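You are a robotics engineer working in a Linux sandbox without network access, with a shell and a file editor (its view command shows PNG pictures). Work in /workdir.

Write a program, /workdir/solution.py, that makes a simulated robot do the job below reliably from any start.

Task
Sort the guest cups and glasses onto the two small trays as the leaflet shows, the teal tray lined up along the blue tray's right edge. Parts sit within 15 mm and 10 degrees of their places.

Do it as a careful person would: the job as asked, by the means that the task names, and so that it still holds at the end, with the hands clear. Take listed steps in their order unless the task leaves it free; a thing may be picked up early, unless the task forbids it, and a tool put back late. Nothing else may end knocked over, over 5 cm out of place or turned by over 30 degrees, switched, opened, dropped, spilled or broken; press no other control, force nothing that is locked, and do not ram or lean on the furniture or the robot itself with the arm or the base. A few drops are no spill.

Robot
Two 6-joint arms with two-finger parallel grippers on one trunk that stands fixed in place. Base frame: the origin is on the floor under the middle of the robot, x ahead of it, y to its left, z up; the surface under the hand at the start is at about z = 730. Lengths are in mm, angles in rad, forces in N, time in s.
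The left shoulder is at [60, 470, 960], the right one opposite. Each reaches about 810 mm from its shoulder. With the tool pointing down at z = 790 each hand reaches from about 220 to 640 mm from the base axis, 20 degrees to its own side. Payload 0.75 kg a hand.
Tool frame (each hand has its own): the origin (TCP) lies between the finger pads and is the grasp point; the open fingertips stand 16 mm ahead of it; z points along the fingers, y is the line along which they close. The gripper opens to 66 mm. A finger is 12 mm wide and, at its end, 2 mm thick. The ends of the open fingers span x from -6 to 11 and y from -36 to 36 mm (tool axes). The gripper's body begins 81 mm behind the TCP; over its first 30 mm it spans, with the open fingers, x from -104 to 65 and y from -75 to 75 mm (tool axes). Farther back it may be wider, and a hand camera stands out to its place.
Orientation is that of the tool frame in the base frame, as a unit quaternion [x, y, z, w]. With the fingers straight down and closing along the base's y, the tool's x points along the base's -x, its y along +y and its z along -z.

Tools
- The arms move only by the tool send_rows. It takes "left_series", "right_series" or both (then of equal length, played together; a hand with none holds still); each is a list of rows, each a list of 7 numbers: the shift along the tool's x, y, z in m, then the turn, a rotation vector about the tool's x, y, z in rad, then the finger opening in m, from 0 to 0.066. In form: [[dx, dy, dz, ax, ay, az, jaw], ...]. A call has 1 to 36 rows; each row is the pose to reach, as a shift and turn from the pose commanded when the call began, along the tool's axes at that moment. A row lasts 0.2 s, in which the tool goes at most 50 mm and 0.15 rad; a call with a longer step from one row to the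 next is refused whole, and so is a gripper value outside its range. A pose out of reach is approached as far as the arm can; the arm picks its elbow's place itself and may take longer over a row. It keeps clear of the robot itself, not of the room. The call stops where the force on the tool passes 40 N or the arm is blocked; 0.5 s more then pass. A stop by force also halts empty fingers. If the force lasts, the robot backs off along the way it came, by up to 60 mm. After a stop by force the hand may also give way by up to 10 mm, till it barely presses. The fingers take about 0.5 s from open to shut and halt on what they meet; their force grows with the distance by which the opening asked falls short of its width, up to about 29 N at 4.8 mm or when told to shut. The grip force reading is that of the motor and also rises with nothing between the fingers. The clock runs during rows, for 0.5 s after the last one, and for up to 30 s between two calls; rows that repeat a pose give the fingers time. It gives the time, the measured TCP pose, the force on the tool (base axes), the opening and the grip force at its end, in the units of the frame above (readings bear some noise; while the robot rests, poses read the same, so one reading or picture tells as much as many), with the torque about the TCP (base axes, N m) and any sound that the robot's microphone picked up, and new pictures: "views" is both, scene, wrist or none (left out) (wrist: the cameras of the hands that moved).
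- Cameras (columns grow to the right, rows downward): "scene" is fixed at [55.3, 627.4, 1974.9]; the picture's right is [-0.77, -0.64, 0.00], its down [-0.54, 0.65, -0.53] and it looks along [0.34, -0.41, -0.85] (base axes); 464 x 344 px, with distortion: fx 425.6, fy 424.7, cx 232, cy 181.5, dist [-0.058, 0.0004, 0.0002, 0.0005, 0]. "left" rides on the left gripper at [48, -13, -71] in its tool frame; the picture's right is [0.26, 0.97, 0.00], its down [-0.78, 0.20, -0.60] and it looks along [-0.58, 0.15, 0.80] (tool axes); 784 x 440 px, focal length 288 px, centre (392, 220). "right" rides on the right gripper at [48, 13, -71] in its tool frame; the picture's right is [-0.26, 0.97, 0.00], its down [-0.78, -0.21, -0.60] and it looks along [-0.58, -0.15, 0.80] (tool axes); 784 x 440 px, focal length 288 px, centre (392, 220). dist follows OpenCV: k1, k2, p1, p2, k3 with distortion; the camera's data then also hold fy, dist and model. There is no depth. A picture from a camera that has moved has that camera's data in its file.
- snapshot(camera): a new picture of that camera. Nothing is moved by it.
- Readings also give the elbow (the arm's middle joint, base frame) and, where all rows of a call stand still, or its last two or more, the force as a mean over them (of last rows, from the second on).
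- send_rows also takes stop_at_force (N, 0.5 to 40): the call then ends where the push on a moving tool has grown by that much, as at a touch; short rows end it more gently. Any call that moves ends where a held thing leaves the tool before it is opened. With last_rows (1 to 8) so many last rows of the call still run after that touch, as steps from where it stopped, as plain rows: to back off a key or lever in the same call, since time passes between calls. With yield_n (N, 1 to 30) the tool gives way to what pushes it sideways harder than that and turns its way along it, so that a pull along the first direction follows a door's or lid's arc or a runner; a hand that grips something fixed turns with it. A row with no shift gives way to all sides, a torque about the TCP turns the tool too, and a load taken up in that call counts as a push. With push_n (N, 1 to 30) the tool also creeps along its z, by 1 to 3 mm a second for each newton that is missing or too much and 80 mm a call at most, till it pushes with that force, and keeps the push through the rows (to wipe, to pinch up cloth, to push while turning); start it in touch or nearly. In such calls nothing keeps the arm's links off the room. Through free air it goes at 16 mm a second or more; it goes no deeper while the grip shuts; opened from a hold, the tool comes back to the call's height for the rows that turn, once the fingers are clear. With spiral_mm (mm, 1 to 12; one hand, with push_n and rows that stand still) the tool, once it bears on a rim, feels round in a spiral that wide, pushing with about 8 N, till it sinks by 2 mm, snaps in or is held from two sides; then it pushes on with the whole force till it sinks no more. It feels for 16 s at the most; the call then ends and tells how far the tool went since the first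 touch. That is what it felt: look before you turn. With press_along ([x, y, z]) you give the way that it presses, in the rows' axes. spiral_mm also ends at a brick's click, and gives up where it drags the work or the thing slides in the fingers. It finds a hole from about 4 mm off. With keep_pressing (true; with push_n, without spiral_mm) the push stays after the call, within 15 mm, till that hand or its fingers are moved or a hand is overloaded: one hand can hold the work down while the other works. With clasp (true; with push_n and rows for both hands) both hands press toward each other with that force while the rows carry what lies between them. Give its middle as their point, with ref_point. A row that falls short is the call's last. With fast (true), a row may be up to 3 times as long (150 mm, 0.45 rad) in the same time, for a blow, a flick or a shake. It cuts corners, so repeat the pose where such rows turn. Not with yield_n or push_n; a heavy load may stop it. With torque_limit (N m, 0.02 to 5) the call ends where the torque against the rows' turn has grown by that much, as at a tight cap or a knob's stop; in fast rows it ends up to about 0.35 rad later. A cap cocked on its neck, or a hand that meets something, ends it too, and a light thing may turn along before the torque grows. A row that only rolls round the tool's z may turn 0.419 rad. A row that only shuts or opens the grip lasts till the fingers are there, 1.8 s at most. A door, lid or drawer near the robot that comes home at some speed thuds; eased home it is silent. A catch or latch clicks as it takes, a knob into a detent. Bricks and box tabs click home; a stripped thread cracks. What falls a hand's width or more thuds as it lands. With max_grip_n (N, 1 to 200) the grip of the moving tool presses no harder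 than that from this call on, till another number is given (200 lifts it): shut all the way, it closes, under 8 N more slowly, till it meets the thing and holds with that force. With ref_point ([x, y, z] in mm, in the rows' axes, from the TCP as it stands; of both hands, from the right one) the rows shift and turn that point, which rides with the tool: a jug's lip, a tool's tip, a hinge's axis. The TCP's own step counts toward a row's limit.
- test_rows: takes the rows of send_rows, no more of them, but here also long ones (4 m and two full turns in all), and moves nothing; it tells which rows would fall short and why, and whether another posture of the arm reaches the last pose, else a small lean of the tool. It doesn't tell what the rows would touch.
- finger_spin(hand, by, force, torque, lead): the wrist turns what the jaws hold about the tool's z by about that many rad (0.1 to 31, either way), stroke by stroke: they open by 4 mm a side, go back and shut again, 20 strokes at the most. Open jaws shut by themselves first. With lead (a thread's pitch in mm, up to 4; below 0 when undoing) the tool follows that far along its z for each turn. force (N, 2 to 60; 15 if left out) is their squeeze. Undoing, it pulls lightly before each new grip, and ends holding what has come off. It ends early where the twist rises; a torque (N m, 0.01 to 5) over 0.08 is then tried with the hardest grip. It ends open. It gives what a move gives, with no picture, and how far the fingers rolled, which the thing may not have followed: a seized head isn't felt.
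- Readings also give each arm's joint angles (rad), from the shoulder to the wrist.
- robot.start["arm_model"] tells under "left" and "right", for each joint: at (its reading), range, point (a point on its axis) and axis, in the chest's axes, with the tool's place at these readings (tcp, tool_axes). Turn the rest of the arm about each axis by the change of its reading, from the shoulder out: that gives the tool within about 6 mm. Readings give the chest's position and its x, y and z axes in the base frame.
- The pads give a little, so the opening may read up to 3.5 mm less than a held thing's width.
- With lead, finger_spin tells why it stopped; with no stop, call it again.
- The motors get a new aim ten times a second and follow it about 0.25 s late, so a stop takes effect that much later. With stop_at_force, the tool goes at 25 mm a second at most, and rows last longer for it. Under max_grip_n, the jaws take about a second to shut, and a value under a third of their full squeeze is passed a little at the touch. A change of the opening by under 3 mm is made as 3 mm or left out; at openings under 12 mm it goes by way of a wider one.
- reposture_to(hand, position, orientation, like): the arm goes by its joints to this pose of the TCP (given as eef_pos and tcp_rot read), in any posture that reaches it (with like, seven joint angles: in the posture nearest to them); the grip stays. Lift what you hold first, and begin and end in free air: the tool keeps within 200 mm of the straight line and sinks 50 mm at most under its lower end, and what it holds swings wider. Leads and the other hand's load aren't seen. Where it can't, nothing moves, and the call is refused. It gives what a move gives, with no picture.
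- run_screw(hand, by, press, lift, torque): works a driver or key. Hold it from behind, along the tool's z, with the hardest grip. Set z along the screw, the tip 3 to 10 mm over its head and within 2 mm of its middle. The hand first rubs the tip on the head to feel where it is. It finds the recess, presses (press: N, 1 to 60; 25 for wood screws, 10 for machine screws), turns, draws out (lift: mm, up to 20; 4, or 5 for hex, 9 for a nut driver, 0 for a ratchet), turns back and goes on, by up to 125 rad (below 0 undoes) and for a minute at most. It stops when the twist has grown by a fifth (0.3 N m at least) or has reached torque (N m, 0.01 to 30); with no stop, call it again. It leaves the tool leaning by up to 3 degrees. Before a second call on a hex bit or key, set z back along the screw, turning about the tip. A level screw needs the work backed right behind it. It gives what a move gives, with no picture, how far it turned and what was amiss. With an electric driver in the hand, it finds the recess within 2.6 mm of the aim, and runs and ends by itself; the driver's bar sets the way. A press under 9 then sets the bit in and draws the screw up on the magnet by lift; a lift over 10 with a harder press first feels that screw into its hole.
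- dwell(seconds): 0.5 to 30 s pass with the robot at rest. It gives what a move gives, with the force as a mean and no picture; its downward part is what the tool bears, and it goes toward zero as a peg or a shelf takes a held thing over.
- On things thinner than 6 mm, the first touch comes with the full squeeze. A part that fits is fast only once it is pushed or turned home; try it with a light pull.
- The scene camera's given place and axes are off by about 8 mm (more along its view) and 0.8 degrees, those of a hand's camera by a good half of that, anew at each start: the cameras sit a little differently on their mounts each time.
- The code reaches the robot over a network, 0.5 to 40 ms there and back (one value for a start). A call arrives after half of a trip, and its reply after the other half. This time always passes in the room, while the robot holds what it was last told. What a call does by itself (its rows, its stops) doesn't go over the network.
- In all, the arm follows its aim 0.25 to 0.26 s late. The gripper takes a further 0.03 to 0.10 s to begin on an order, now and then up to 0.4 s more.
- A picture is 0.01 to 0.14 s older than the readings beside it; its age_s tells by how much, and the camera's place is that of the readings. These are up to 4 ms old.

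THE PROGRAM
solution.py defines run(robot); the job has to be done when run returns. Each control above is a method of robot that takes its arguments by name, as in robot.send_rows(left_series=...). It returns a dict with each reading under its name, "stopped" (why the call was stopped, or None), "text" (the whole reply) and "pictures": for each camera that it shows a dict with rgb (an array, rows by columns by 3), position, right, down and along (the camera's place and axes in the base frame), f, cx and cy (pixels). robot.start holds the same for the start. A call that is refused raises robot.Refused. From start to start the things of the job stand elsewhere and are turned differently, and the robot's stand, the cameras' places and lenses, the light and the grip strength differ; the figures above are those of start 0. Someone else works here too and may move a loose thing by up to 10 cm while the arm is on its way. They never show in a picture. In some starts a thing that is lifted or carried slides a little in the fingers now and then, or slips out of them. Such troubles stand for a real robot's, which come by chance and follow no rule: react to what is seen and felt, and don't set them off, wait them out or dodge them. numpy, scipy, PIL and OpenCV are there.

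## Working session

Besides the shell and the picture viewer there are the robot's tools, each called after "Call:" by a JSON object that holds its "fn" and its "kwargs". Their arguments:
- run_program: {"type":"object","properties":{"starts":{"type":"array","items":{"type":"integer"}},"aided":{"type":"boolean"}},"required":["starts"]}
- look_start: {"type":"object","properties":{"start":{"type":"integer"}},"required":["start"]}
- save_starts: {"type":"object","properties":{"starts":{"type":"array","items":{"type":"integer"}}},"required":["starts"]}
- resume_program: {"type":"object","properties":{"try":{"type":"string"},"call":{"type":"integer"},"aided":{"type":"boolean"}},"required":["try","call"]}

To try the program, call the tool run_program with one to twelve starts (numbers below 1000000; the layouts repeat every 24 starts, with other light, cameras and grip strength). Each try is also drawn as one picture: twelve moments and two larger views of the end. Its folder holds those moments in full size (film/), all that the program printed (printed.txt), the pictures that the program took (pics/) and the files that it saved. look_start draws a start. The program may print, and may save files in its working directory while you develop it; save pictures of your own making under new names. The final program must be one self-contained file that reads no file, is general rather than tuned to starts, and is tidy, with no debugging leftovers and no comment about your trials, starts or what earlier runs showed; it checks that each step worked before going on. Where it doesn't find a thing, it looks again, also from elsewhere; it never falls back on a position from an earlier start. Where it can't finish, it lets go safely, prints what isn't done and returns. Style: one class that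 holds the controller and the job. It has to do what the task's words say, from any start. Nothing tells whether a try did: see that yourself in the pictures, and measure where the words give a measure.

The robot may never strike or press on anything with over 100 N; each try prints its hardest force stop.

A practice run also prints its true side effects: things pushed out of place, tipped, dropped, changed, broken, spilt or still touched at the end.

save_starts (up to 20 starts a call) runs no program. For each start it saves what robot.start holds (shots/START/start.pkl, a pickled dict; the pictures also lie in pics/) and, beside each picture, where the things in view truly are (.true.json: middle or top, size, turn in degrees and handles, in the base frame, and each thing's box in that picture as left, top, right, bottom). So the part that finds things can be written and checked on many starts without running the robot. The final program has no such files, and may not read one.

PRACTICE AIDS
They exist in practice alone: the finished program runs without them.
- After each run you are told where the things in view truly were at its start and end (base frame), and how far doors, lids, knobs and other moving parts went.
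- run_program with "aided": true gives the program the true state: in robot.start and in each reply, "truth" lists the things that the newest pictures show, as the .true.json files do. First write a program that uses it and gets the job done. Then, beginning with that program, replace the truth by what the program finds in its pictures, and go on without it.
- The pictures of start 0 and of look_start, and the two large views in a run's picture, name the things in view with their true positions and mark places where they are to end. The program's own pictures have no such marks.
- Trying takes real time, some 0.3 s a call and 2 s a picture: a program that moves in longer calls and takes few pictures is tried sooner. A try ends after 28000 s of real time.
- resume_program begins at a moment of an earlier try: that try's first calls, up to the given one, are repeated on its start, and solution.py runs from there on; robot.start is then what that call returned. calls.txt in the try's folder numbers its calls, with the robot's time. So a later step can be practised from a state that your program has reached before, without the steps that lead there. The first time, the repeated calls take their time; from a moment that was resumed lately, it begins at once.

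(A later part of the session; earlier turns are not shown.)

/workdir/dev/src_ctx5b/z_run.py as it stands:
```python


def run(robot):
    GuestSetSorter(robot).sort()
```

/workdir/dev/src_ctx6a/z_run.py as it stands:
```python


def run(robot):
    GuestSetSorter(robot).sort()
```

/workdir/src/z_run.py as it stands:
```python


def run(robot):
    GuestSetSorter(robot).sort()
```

Call:
{"fn": "run_program", "kwargs": {"starts": [184,185,186,187,188,189], "aided": true}}

```text
start 184: the program ran to its end; ended at 1147 s after 383 calls; force stops 0; side effects: none; picture: runs/022_start184/film.png
truly, at the start (base frame, mm): small tray middle [531.0, 131.0, 739.0], turned -85.0 degrees; small tray middle [501.0, -139.0, 739.0], turned -91.0 degrees; guest cup middle [511.0, 325.0, 766.0], turned -50.0 degrees; guest cup middle [349.0, 426.0, 766.0], turned 143.0 degrees; guest cup middle [607.0, -320.0, 766.0], turned 27.0 degrees; guest cup middle [768.0, 389.0, 766.0], turned -86.0 degrees; guest cup middle [748.0, 276.0, 766.0], turned 39.0 degrees; guest cup middle [425.0, -342.0, 766.0], turned 157.0 degrees; tall guest glass middle [593.0, 460.0, 780.0], turned 95.0 degrees; tall guest glass middle [507.0, -352.0, 780.0], turned 131.0 degrees; tall guest glass middle [596.0, -438.0, 780.0], turned -157.0 degrees; dimpled guest glass middle [332.0, -368.0, 758.0], turned -156.0 degrees; dimpled guest glass middle [510.0, 412.0, 758.0], turned 37.0 degrees; dimpled guest glass middle [679.0, -445.0, 758.0], turned 111.0 degrees; dimpled guest glass middle [725.0, -335.0, 758.0], turned -151.0 degrees; dimpled guest glass middle [595.0, 320.0, 758.0], turned 50.0 degrees
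truly, at the end (base frame, mm): small tray middle [531.0, 131.0, 739.0], turned -85.0 degrees; small tray middle [554.0, -109.0, 739.0], turned -85.0 degrees; guest cup middle [606.0, 211.0, 770.0], turned -70.0 degrees; guest cup middle [612.0, 138.0, 770.0], turned 163.0 degrees; guest cup middle [522.0, 205.0, 770.0], turned 115.0 degrees; guest cup middle [529.0, 128.0, 770.0], turned -75.0 degrees; guest cup middle [444.0, 195.0, 770.0], turned 79.0 degrees; guest cup middle [454.0, 123.0, 770.0], turned 133.0 degrees; tall guest glass middle [539.0, 54.0, 784.0], turned 55.0 degrees; tall guest glass middle [617.0, 63.0, 784.0], turned 122.0 degrees; tall guest glass middle [458.0, 50.0, 784.0], turned -111.0 degrees; dimpled guest glass middle [520.0, -185.0, 762.0], turned -146.0 degrees; dimpled guest glass middle [507.0, -39.0, 762.0], turned -23.0 degrees; dimpled guest glass middle [637.0, -100.0, 762.0], turned 141.0 degrees; dimpled guest glass middle [557.0, -106.0, 762.0], turned -131.0 degrees; dimpled guest glass middle [469.0, -117.0, 762.0], turned 81.0 degrees
Looking again: the black cup is not where it was
Done: all stands as the leaflet shows.

start 185: the program ran to its end; ended at 1039 s after 328 calls; force stops 0; side effects: none; picture: runs/022_start185/film.png
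truly, at the start (base frame, mm): small tray middle [524.0, 123.0, 739.0], turned -91.0 degrees; small tray middle [472.0, -164.0, 739.0], turned -91.0 degrees; guest cup middle [509.0, 297.0, 766.0], turned -43.0 degrees; guest cup middle [438.0, 472.0, 766.0], turned 91.0 degrees; guest cup middle [609.0, -363.0, 766.0], turned 37.0 degrees; guest cup middle [670.0, 408.0, 766.0], turned -89.0 degrees; guest cup middle [695.0, 323.0, 766.0], turned 55.0 degrees; guest cup middle [285.0, -437.0, 766.0], turned 165.0 degrees; tall guest glass middle [594.0, 411.0, 780.0], turned 106.0 degrees; tall guest glass middle [508.0, -352.0, 780.0], turned 131.0 degrees; tall guest glass middle [593.0, -448.0, 780.0], turned -159.0 degrees; dimpled guest glass middle [327.0, -349.0, 758.0], turned 165.0 degrees; dimpled guest glass middle [514.0, 447.0, 758.0], turned 9.0 degrees; dimpled guest glass middle [771.0, -421.0, 758.0], turned 84.0 degrees; dimpled guest glass middle [691.0, -226.0, 758.0], turned -176.0 degrees; dimpled guest glass middle [595.0, 320.0, 758.0], turned 50.0 degrees
truly, at the end (base frame, mm): small tray middle [524.0, 123.0, 739.0], turned -91.0 degrees; small tray middle [521.0, -116.0, 739.0], turned -91.0 degrees; guest cup middle [509.0, 297.0, 766.0], turned -43.0 degrees; guest cup middle [438.0, 472.0, 766.0], turned 91.0 degrees; guest cup middle [609.0, -363.0, 766.0], turned 37.0 degrees; guest cup middle [670.0, 408.0, 766.0], turned -89.0 degrees; guest cup middle [695.0, 323.0, 766.0], turned 55.0 degrees; guest cup middle [446.0, 122.0, 770.0], turned -35.0 degrees; tall guest glass middle [594.0, 411.0, 780.0], turned 106.0 degrees; tall guest glass middle [540.0, -468.0, 752.0], turned -171.0 degrees; tall guest glass middle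 [593.0, -448.0, 780.0], turned -159.0 degrees; dimpled guest glass middle [479.0, -189.0, 762.0], turned 175.0 degrees; dimpled guest glass middle [514.0, 447.0, 758.0], turned 9.0 degrees; dimpled guest glass middle [603.0, -116.0, 762.0], turned 95.0 degrees; dimpled guest glass middle [520.0, -115.0, 762.0], turned -176.0 degrees; dimpled guest glass middle [595.0, 320.0, 758.0], turned 50.0 degrees
Looking again: the clear tall glass is not where it was
Looking again: the clear tall glass is not where it was
Looking again: the clear tall glass is not where it was
Looking again: the clear tall glass is not where it was
Looking again: the clear tall glass is not where it was
Looking again: the clear tall glass is not where it was
Looking again: the clear tall glass is not where it was
Looking again: the clear tall glass is not where it was
Looking again: the clear tall glass is not where it was
Looking again: the clear tall glass is not where it was
Looking again: the clear tall glass is not where it was
Looking again: the clear tall glass is not where it was
Not done: no grey cup stands at (80, 74) on the blue tray; no green cup stands at (80, 0) on the blue tray; no black cup stands at (0, 74) on the blue tray; no blue cup stands at (0, 0) on the blue tray; no yellow cup stands at (-80, 74) on the blue tray; no clear tall glass stands at (80, -74) on the blue tray; no clear tall glass stands at (0, -74) on the blue tray; no clear tall glass stands at (-80, -74) on the blue tray; no blue dimpled glass stands at (-83, 0) on the teal tray; no green dimpled glass stands at (-42, 74) on the teal tray.

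start 186: the program ran to its end; ended at 1260 s after 429 calls; force stops 0; side effects: none; picture: runs/022_start186/film.png
truly, at the start (base frame, mm): small tray middle [557.0, 189.0, 739.0], turned -86.0 degrees; small tray middle [568.0, -106.0, 739.0], turned -83.0 degrees; guest cup middle [511.0, 375.0, 766.0], turned -50.0 degrees; guest cup middle [357.0, 441.0, 766.0], turned 137.0 degrees; guest cup middle [607.0, -299.0, 766.0], turned 31.0 degrees; guest cup middle [803.0, 429.0, 766.0], turned -117.0 degrees; guest cup middle [703.0, 411.0, 766.0], turned 74.0 degrees; guest cup middle [400.0, -384.0, 766.0], turned 120.0 degrees; tall guest glass middle [607.0, 457.0, 780.0], turned 78.0 degrees; tall guest glass middle [510.0, -294.0, 780.0], turned 130.0 degrees; tall guest glass middle [593.0, -390.0, 780.0], turned -160.0 degrees; dimpled guest glass middle [315.0, -290.0, 758.0], turned -152.0 degrees; dimpled guest glass middle [528.0, 503.0, 758.0], turned 29.0 degrees; dimpled guest glass middle [728.0, -391.0, 758.0], turned 81.0 degrees; dimpled guest glass middle [701.0, -303.0, 758.0], turned 179.0 degrees; dimpled guest glass middle [595.0, 370.0, 758.0], turned 50.0 degrees
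truly, at the end (base frame, mm): small tray middle [557.0, 189.0, 739.0], turned -86.0 degrees; small tray middle [576.0, -55.0, 739.0], turned -87.0 degrees; guest cup middle [633.0, 267.0, 770.0], turned -81.0 degrees; guest cup middle [637.0, 195.0, 770.0], turned 77.0 degrees; guest cup middle [553.0, 262.0, 770.0], turned 91.0 degrees; guest cup middle [559.0, 187.0, 770.0], turned -87.0 degrees; guest cup middle [473.0, 257.0, 770.0], turned 44.0 degrees; guest cup middle [478.0, 183.0, 770.0], turned 179.0 degrees; tall guest glass middle [642.0, 119.0, 784.0], turned -65.0 degrees; tall guest glass middle [483.0, 113.0, 784.0], turned 110.0 degrees; tall guest glass middle [562.0, 112.0, 784.0], turned -89.0 degrees; dimpled guest glass middle [539.0, -129.0, 762.0], turned -128.0 degrees; dimpled guest glass middle [531.0, 16.0, 762.0], turned -33.0 degrees; dimpled guest glass middle [663.0, -47.0, 762.0], turned 90.0 degrees; dimpled guest glass middle [576.0, -56.0, 762.0], turned -151.0 degrees; dimpled guest glass middle [494.0, -60.0, 762.0], turned 70.0 degrees
Done: all stands as the leaflet shows.

start 187: the program ran to its end; ended at 1154 s after 387 calls; force stops 0; side effects: none; picture: runs/022_start187/film.png
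truly, at the start (base frame, mm): small tray middle [532.0, 143.0, 739.0], turned -91.0 degrees; small tray middle [452.0, -160.0, 739.0], turned -97.0 degrees; guest cup middle [489.0, 318.0, 766.0], turned -50.0 degrees; guest cup middle [383.0, 408.0, 766.0], turned 109.0 degrees; guest cup middle [598.0, -350.0, 766.0], turned 34.0 degrees; guest cup middle [697.0, 438.0, 766.0], turned -60.0 degrees; guest cup middle [705.0, 308.0, 766.0], turned 89.0 degrees; guest cup middle [376.0, -424.0, 766.0], turned 163.0 degrees; tall guest glass middle [592.0, 447.0, 780.0], turned 91.0 degrees; tall guest glass middle [507.0, -350.0, 780.0], turned 143.0 degrees; tall guest glass middle [593.0, -433.0, 780.0], turned -166.0 degrees; dimpled guest glass middle [403.0, -340.0, 758.0], turned 166.0 degrees; dimpled guest glass middle [510.0, 412.0, 758.0], turned 37.0 degrees; dimpled guest glass middle [778.0, -366.0, 758.0], turned 65.0 degrees; dimpled guest glass middle [695.0, -397.0, 758.0], turned 171.0 degrees; dimpled guest glass middle [595.0, 320.0, 758.0], turned 50.0 degrees
truly, at the end (base frame, mm): small tray middle [532.0, 143.0, 739.0], turned -91.0 degrees; small tray middle [529.0, -96.0, 739.0], turned -91.0 degrees; guest cup middle [616.0, 216.0, 770.0], turned -70.0 degrees; guest cup middle [615.0, 141.0, 770.0], turned 130.0 degrees; guest cup middle [532.0, 218.0, 770.0], turned 94.0 degrees; guest cup middle [535.0, 142.0, 770.0], turned -100.0 degrees; guest cup middle [456.0, 220.0, 770.0], turned 40.0 degrees; guest cup middle [453.0, 143.0, 770.0], turned -180.0 degrees; tall guest glass middle [532.0, 69.0, 784.0], turned 51.0 degrees; tall guest glass middle [453.0, 70.0, 784.0], turned -155.0 degrees; tall guest glass middle [613.0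, 68.0, 784.0], turned -14.0 degrees; dimpled guest glass middle [485.0, -170.0, 762.0], turned 175.0 degrees; dimpled guest glass middle [489.0, -21.0, 762.0], turned -43.0 degrees; dimpled guest glass middle [614.0, -98.0, 762.0], turned 134.0 degrees; dimpled guest glass middle [531.0, -95.0, 762.0], turned -166.0 degrees; dimpled guest glass middle [447.0, -94.0, 762.0], turned -30.0 degrees
Done: all stands as the leaflet shows.

start 188: the program ran to its end; ended at 1322 s after 439 calls; force stops 0; side effects: none; picture: runs/022_start188/film.png
truly, at the start (base frame, mm): small tray middle [503.0, 138.0, 739.0], turned -87.0 degrees; small tray middle [448.0, -168.0, 739.0], turned -94.0 degrees; guest cup middle [514.0, 354.0, 766.0], turned -62.0 degrees; guest cup middle [326.0, 412.0, 766.0], turned 105.0 degrees; guest cup middle [609.0, -350.0, 766.0], turned 37.0 degrees; guest cup middle [767.0, 379.0, 766.0], turned -78.0 degrees; guest cup middle [728.0, 285.0, 766.0], turned 83.0 degrees; guest cup middle [404.0, -451.0, 766.0], turned 144.0 degrees; tall guest glass middle [601.0, 443.0, 780.0], turned 122.0 degrees; tall guest glass middle [507.0, -352.0, 780.0], turned 131.0 degrees; tall guest glass middle [597.0, -435.0, 780.0], turned -165.0 degrees; dimpled guest glass middle [425.0, -350.0, 758.0], turned 169.0 degrees; dimpled guest glass middle [511.0, 455.0, 758.0], turned 41.0 degrees; dimpled guest glass middle [754.0, -404.0, 758.0], turned 83.0 degrees; dimpled guest glass middle [650.0, -248.0, 758.0], turned -171.0 degrees; dimpled guest glass middle [599.0, 337.0, 758.0], turned 16.0 degrees
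truly, at the end (base frame, mm): small tray middle [503.0, 138.0, 739.0], turned -87.0 degrees; small tray middle [518.0, -102.0, 739.0], turned -87.0 degrees; guest cup middle [580.0, 215.0, 770.0], turned -92.0 degrees; guest cup middle [583.0, 140.0, 770.0], turned 55.0 degrees; guest cup middle [499.0, 211.0, 770.0], turned 53.0 degrees; guest cup middle [504.0, 138.0, 770.0], turned -148.0 degrees; guest cup middle [420.0, 207.0, 770.0], turned 113.0 degrees; guest cup middle [424.0, 135.0, 770.0], turned 144.0 degrees; tall guest glass middle [510.0, 62.0, 784.0], turned 85.0 degrees; tall guest glass middle [431.0, 59.0, 784.0], turned -169.0 degrees; tall guest glass middle [589.0, 68.0, 784.0], turned -50.0 degrees; dimpled guest glass middle [479.0, -176.0, 762.0], turned 179.0 degrees; dimpled guest glass middle [563.0, -173.0, 762.0], turned 42.0 degrees; dimpled guest glass middle [599.0, -96.0, 762.0], turned 113.0 degrees; dimpled guest glass middle [516.0, -100.0, 762.0], turned -162.0 degrees; dimpled guest glass middle [434.0, -104.0, 762.0], turned 6.0 degrees
Done: all stands as the leaflet shows.

start 189: the program ran to its end; ended at 730 s after 227 calls; force stops 0; side effects: none; picture: runs/022_start189/film.png
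truly, at the start (base frame, mm): small tray middle [505.0, 145.0, 739.0], turned -88.0 degrees; small tray middle [478.0, -145.0, 739.0], turned -95.0 degrees; guest cup middle [496.0, 323.0, 766.0], turned -47.0 degrees; guest cup middle [330.0, 371.0, 766.0], turned 110.0 degrees; guest cup middle [596.0, -346.0, 766.0], turned 13.0 degrees; guest cup middle [789.0, 367.0, 766.0], turned -88.0 degrees; guest cup middle [677.0, 358.0, 766.0], turned 57.0 degrees; guest cup middle [394.0, -360.0, 766.0], turned 111.0 degrees; tall guest glass middle [609.0, 441.0, 780.0], turned 95.0 degrees; tall guest glass middle [508.0, -352.0, 780.0], turned 131.0 degrees; tall guest glass middle [592.0, -448.0, 780.0], turned -170.0 degrees; dimpled guest glass middle [294.0, -349.0, 758.0], turned 141.0 degrees; dimpled guest glass middle [535.0, 417.0, 758.0], turned 13.0 degrees; dimpled guest glass middle [785.0, -318.0, 758.0], turned 106.0 degrees; dimpled guest glass middle [683.0, -265.0, 758.0], turned 163.0 degrees; dimpled guest glass middle [595.0, 320.0, 758.0], turned 50.0 degrees
truly, at the end (base frame, mm): small tray middle [505.0, 145.0, 739.0], turned -88.0 degrees; small tray middle [511.0, -96.0, 739.0], turned -89.0 degrees; guest cup middle [496.0, 323.0, 766.0], turned -47.0 degrees; guest cup middle [330.0, 371.0, 766.0], turned 110.0 degrees; guest cup middle [596.0, -346.0, 766.0], turned 13.0 degrees; guest cup middle [789.0, 367.0, 766.0], turned -88.0 degrees; guest cup middle [677.0, 358.0, 766.0], turned 57.0 degrees; guest cup middle [394.0, -360.0, 766.0], turned 111.0 degrees; tall guest glass middle [650.0, 501.0, 782.0], turned 109.0 degrees; tall guest glass middle [508.0, -352.0, 780.0], turned 131.0 degrees; tall guest glass middle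 [592.0, -448.0, 780.0], turned -170.0 degrees; dimpled guest glass middle [294.0, -349.0, 758.0], turned 141.0 degrees; dimpled guest glass middle [535.0, 417.0, 758.0], turned 13.0 degrees; dimpled guest glass middle [785.0, -318.0, 758.0], turned 106.0 degrees; dimpled guest glass middle [683.0, -254.0, 758.0], turned 161.0 degrees; dimpled guest glass middle [595.0, 320.0, 758.0], turned 50.0 degrees
Looking again: the clear tall glass is not where it was
Looking again: the clear tall glass is not where it was
Looking again: the clear tall glass is not where it was
Looking again: the clear tall glass is not where it was
Looking again: the clear tall glass is not where it was
Looking again: the clear tall glass is not where it was
Looking again: the clear tall glass is not where it was
Looking again: the clear tall glass is not where it was
Looking again: the clear tall glass is not where it was
Looking again: the clear tall glass is not where it was
Looking again: the clear tall glass is not where it was
Looking again: the clear tall glass is not where it was
Looking again: the clear tall glass is not where it was
Looking again: the clear tall glass is not where it was
Not done: no grey cup stands at (80, 74) on the blue tray; no green cup stands at (80, 0) on the blue tray; no black cup stands at (0, 74) on the blue tray; no blue cup stands at (0, 0) on the blue tray; no yellow cup stands at (-80, 74) on the blue tray; no pink cup stands at (-80, 0) on the blue tray; no clear tall glass stands at (80, -74) on the blue tray; no clear tall glass stands at (0, -74) on the blue tray; no clear tall glass stands at (-80, -74) on the blue tray; no blue dimpled glass stands at (83, 0) on the teal tray; no blue dimpled glass stands at (-83, 0) on the teal tray; no pink dimpled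 glass stands at (-42, -74) on the teal tray; no green dimpled glass stands at (42, -74) on the teal tray; no green dimpled glass stands at (-42, 74) on the teal tray; no orange dimpled glass stands at (0, 0) on the teal tray.
```

```bash
cd /workdir; for d in runs/022_*; do echo == $d; grep -E "^(DROP|FALLEN|TURN|MATCH|PRINT)|STOP|SOUND" $d/out.txt | cut -c1-190 | awk '!seen[substr($0,1,22)]++ || /^(MATCH|TURN|FALLEN)/' | head -24; done
```

```text
== runs/022_start184
DROP cleaT [ 508. -355.]
DROP pinkC [ 425. -344.]
PRINT Looking again: the black cup is not where it was
FALLEN tall 582,-313 y62 z0 0.37
TURN #121 tall None
FALLEN tall 581,-313 y62 z0 0.40
TURN #301 tall right p[586, -304, 761] az62 tilt2 roll0 -> p[303, -425, 761] az-30 tilt2 roll0 lay [ 295. -420.]
MATCH 0.35 [1. 0.]
FALLEN tall 295,-419 y327 z0 0.47
TURN #333 tall right p[309, -428, 759] az-32 tilt-43 roll-0 -> p[312, 174, 796] az60 tilt45 roll-0 up [315. 180.]
MATCH 0.36 [ 0. -1.]
PRINT Done: all stands as the leaflet shows.
== runs/022_start185
DROP cleaT [ 509. -351.]
DROP pinkC [ 286. -437.]
FALLEN cup 350,-607 y288 z0 0.60 | tall 542,-467 y283 z0 0.52
TURN #53 cup right p[354, -615, 763] az-73 tilt36 roll-10 -> p[304, 60, 763] az0 tilt36 roll0 lay [295.  60.]
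MATCH 0.29 [ 2. -1.]
FALLEN cup 296,63 y358 z0 0.59 | tall 542,-467 y282 z0 0.53
TURN #85 cup left p[316, 62, 763] az-2 tilt-39 roll-0 -> p[295, 194, 786] az90 tilt45 roll-0 up [295. 200.]
MATCH 0.68 [1. 0.]
PRINT Looking again: the clear tall glass is not where it was
PRINT Not done: no grey cup stands at (80, 74) on the blue tray; no green cup stands at (80, 0) on the blue tray; no black cup stands at (0, 74) on the blue tray; no blue cup stands at (0, 0
== runs/022_start186
DROP cleaT [608. 463.]
  #21 SOUND heard: thud
DROP pinkD [ 322. -287.]
FALLEN dimpled 365,-301 y342 z0 0.50 | tall 598,434 y212 z0 0.41
TURN #53 dimpled right p[374, -304, 763] az-18 tilt23 roll-0 -> p[303, 5, 763] az30 tilt23 roll-0 lay [295.   0.]
MATCH 0.29 [-1. -1.]
FALLEN dimpled 296,3 y35 z0 0.44 | tall 591,430 y215 z0 0.40
TURN #85 dimpled left p[311, 14, 762] az36 tilt-37 roll0 -> p[369, -77, 777] az-30 tilt45 roll-0 up [375. -80.]
MATCH 0.51 [ 0. -2.]
FALLEN tall 598,434 y212 z0 0.41
TURN #116 tall None
FALLEN tall 594,430 y212 z0 0.51
TURN #380 tall left p[581, 422, 759] az32 tilt33 roll0 -> p[339, 186, 795] az60 tilt-55 roll-0 up [335. 180.]
MATCH 0.41 [2. 2.]
PRINT Done: all stands as the leaflet shows.
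== runs/022_start187
DROP cleaT [ 598. -437.]
  #20 SOUND heard: thud
DROP pinkC [ 380. -426.]
  #30 SOUND heard: thud
FALLEN cup 406,-424 y4 z0 0.65 | tall 672,-547 y302 z0 0.49
TURN #52 cup right p[424, -424, 763] az5 tilt-29 roll10 -> p[328, 40, 785] az0 tilt55 roll-0 up [335.  40.]
MATCH 0.62 [1. 1.]
FALLEN tall 672,-547 y302 z0 0.49
TURN #83 tall right p[675, -554, 760] az-58 tilt17 roll10 -> p[295, -393, 760] az90 tilt17 roll0 lay [ 295. -400.]
MATCH 0.38 [-2.  2.]
FALLEN tall 298,-403 y90 z0 0.58
TURN #340 tall right p[298, -387, 759] az-90 tilt43 roll-0 -> p[301, -203, 796] az-30 tilt-45 roll0 up [ 295. -200.]
MATCH 0.43 [-1. -3.]
PRINT Done: all stands as the leaflet shows.
== runs/022_start188
DROP cleaT [ 598. -440.]
DROP greeD [518. 453.]
FALLEN dimpled 539,449 y350 z0 0.65 | tall 567,-404 y168 z0 0.37
TURN #52 dimpled left p[551, 447, 763] az-10 tilt8 roll-0 -> p[305, 6, 763] az30 tilt8 roll0 lay [295.   0.]
MATCH 0.48 [-2. -2.]
FALLEN dimpled 298,-1 y25 z0 0.48 | tall 568,-404 y168 z0 0.37
TURN #83 dimpled left p[314, 7, 762] az26 tilt-37 roll0 -> p[329, 117, 777] az30 tilt45 roll0 up [335. 120.]
MATCH 0.62 [-1.  0.]
FALLEN tall 567,-404 y168 z0 0.37
TURN #114 tall None
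FALLEN tall 569,-403 y169 z0 0.54
TURN #347 tall right p[560, -401, 761] az-10 tilt-2 roll0 -> p[335, -410, 761] az90 tilt-2 roll0 lay [ 335. -400.]
MATCH 0.42 [-2.  2.]
FALLEN tall 336,-404 y268 z0 0.49
TURN #379 tall right p[335, -420, 759] az88 tilt43 roll0 -> p[315, -174, 796] az90 tilt-45 roll-0 up [ 315. -180.]
MATCH 0.41 [0. 4.]
PRINT Done: all stands as the leaflet shows.
== runs/022_start189
DROP cleaT [615. 437.]
  #20 SOUND heard: thud
DROP oranD [ 685. -271.]
PRINT Looking again: the clear tall glass is not where it was
PRINT Not done: no grey cup stands at (80, 74) on the blue tray; no green cup stands at (80, 0) on the blue tray; no black cup stands at (0, 74) on the blue tray; no blue cup stands at (0, 0
```

```bash
cd /workdir && for n in 185 189; do echo == $n; grep -B7 "^PRINT Looking" runs/022_start$n/out.txt | sed -n 1,30p | cut -c1-230; done
```

```text
== 185
  #167 t537 r [ 545 -199  875] err [-0.8  1.3 -0.1] [ 0.  -0.1  0.2] F [ 2  1 -1] w 65.7
     see [ 0.4  0.1 -0.7] [-0. -0. -0.] *greeD 1.00/1.00 d0.6
PLACED greeD [4.3 1.5]
  #168 t541 r [ 290 -370 1000] err [2.  2.1 2.1] [ 0.1 -0.   0.5] F [5 3 1] w 65.7
PICK #168 cleaT [423.3 539.9] left az 80 tilt 45
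  #169 t546 l [410 466 875] err [-2.  -0.5  0.2] [-0.3  0.1  0.1] F [-6  0  1] w 60.8
     see [-0.1  0.3 -0.8] [ 0.1  0.1 -0.1] *cleaT 0.12/1.00 d1.4
PRINT Looking again: the clear tall glass is not where it was
--
  #205 t636 r [ 480 -187  875] err [ 0.1  0.9 -3.4] [-0.3  0.2  0.2] F [ 6  5 -2] w 66.1
     see [ 0.  -0.1  0.8] [ 0.2  0.2 -0.1] *pinkD 1.00/1.00 d0.3
PLACED pinkD [1.8 0.6]
  #206 t640 r [ 290 -370 1000] err [0.3 0.7 0.2] [-0.1 -0.2  0.7] F [4 3 1] w 66.1
PICK #206 cleaT [423.1 539.6] left az 80 tilt 45
  #207 t644 l [410 466 875] err [-3. -1. -0.] [-0.4  0.2 -0.7] F [-6  1  0] w 60.8
     see [-0.1 -0.  -0.4] [ 0.1  0.1 -0.1] *cleaT 0.12/1.00 d1.5
PRINT Looking again: the clear tall glass is not where it was
  #208 t649 l [ 290  370 1000] err [-0.6  4.3 -2.3] [0.2 0.2 1.2] F [-2  2 -4] w 60.8
SURVEY #217 16 4s [[524.1, 125.4, -0.5], [521.2, -112.8, -0.5], [825.6, 159.5, -14.7]]
    pinkD(565,-38)0.00 greeD(565,-186)0.00 pinkD(480,-186)0.00 greeD(512,449)0.00 blueD(594,323)0.00 cleaT(592,414)0.00 oranD(520,-111)0.00 blueD(604,-112)0.00 cleaT(595,-446)0.00 blueC(668,411)0.00 blacC(611,-360)0.00 yellC(693,3
  #218 t679 r [ 290 -370 1000] err [-0.3  0.3  0.5] [ 0.1 -0.1  0.1] F [-1  1  0] w 66.1
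PICK #218 cleaT [422.9 540. ] left az 80 tilt 45
  #219 t684 l [410 466 875] err [-0.  -1.4  2. ] [-0.4 -0.3  0. ] F [0 0 1] w 60.8
     see [-0.1 -0.3 -0.4] [ 0.   0.1 -0. ] *cleaT 0.10/1.00 d0.8
PRINT Looking again: the clear tall glass is not where it was
  #220 t688 l [ 290  370 1000] err [-3.1  2.9 -3.9] [0.4 0.4 0.8] F [ 0  0 -1] w 60.8
SURVEY #229 16 3s [[523.9, 125.5, -0.5], [521.1, -112.7, -0.5], [825.6, 159.5, -14.7]]
    pinkD(564,-38)0.00 greeD(565,-186)0.00 pinkD(480,-186)0.00 greeD(512,449)0.00 blueD(594,323)0.00 cleaT(592,415)0.00 oranD(520,-111)0.00 blueD(604,-112)0.00 cleaT(595,-446)0.00 blueC(668,412)0.00 blacC(611,-360)0.00 yellC(693,3
  #230 t718 r [ 290 -370 1000] err [1.2 3.  0.8] [0.1 0.1 0.1] F [4 4 2] w 66.1
PICK #230 cleaT [422.9 539.4] left az 80 tilt 45
== 189
  #68 t190 l [555 -23 818] err [0.9 0.7 0.7] [ 0.3 -0.4 -0.1] F [0 2 0] w 66.0
  #69 t192 l [514  27 875] err [-3.  -0.1 -2.8] [ 0.1 -0.1 -0.2] F [-4  3 -2] w 66.0
     see [ 0.1  0.2 -0.1] [-0.1  0.   0.1] *pinkD 0.85/1.00 d0.2
PLACED pinkD [2.4 1.6]
PICK #69 cleaT [431.  533.5] left az 80 tilt 58
  #70 t199 l [414 440 875] err [ 2.7 -1.2  1.2] [-0.2 -0.2 -0.2] F [ 2 -1 -1] w 61.0
     see [ 1.4 -0.9 -1.5] [-0.2 -0.  -0.2] *cleaT 0.22/0.71 d1.1
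PRINT Looking again: the clear tall glass is not where it was
  #71 t204 l [ 290  370 1000] err [-2.8  1.1 -2.9] [0.3 0.5 0.3] F [-3  1 -2] w 61.0
SURVEY #80 16 6s [[508.8, 139.8, 1.2], [513.8, -100.8, 0.3], [790.4, 19.3, 14.5]]
    greeD(540,412)0.00 pinkD(557,-24)0.00 pinkD(294,-352)0.00 cleaT(593,-454)0.00 oranD(685,-259)0.00 blueD(600,315)0.00 greyC(501,318)0.00 cleaT(509,-357)0.00 blueC(797,361)0.00 pinkC(395,-364)0.00 greeD(514,-456)0.00 greeC(335,3
  #81 t236 r [ 290 -370 1000] err [1.3 1.7 1.5] [ 0.1 -0.2 -0. ] F [6 4 1] w 66.0
PICK #81 cleaT [430.7 532.6] left az 80 tilt 58
  #82 t241 l [414 439 875] err [ 0.8 -2.   1.6] [-0.7 -0.4 -0.4] F [ 3 -2  1] w 61.0
     see [ 1.1 -0.8 -1.2] [-0.2 -0.  -0.1] *cleaT 0.17/0.72 d0.9
PRINT Looking again: the clear tall glass is not where it was
  #83 t246 l [ 290  370 1000] err [-3.4  1.8 -2.9] [0.2 0.8 0.4] F [-4  1 -4] w 61.0
SURVEY #92 16 6s [[508.9, 140.0, 1.2], [513.9, -100.6, 0.2], [790.4, 19.3, 14.5]]
    greeD(540,412)0.00 pinkD(557,-24)0.00 pinkD(294,-352)0.00 cleaT(593,-454)0.00 oranD(685,-259)0.00 blueD(600,315)0.00 greyC(501,318)0.00 cleaT(509,-357)0.00 blueC(796,361)0.00 pinkC(395,-364)0.00 greeD(514,-455)0.00 greeC(335,3
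  #93 t278 r [ 290 -370 1000] err [-1.4  1.2 -1.1] [ 0.2 -0.2  0.2] F [5 4 2] w 66.0
PICK #93 cleaT [430.8 533.7] left az 80 tilt 58
  #94 t283 l [414 440 875] err [ 0.9 -2.6  0.3] [-0.8 -0.3 -0.3] F [-1  0  1] w 61.0
     see [ 0.1 -0.3 -0.7] [-0.1  0.  -0. ] *cleaT 0.07/0.71 d0.2
PRINT Looking again: the clear tall glass is not where it was
  #95 t288 l [ 290  370 1000] err [-3.3  1.2 -3.2] [0.2 0.3 0.3] F [ 1 -2 -2] w 61.0
SURVEY #104 16 5s [[509.0, 140.2, 1.2], [514.0, -100.3, 0.2], [790.4, 19.3, 14.5]]
    greeD(540,412)0.00 pinkD(557,-24)0.00 pinkD(295,-351)0.00 cleaT(593,-453)0.00 oranD(685,-259)0.00 blueD(600,315)0.00 greyC(501,318)0.00 cleaT(509,-356)0.00 blueC(797,361)0.00 pinkC(395,-364)0.00 greeD(514,-455)0.00 greeC(335,3
  #105 t319 r [ 290 -370 1000] err [1.6 1.  1. ] [ 0.2  0.  -0. ] F [7 4 2] w 66.0
PICK #105 cleaT [431.2 533.6] left az 80 tilt 58
  #106 t324 l [415 440 875] err [ 1.7 -2.4  2.8] [-0.4 -0.2 -0.1] F [0 0 1] w 61.0
```

```bash
cd /workdir; cp -r src dev/src_ctx6b; wc -l src/*.py; cat build.sh
```

```text
  323 src/a_head.py
  506 src/b_see.py
  221 src/c_plan.py
  120 src/d_move.py
  347 src/e_job.py
    4 src/z_run.py
 1521 total
#!/bin/sh
# build.sh            -> final solution.py
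# build.sh dev FILE   -> with logging hooks and FILE appended
cd /workdir
cat src/[a-e]_*.py > solution.py
if [ "$1" = dev ]; then cat dev/hooks.py $2 >> solution.py; else cat src/z_run.py >> solution.py; fi
python3 -c "import ast;ast.parse(open('solution.py').read())"
```

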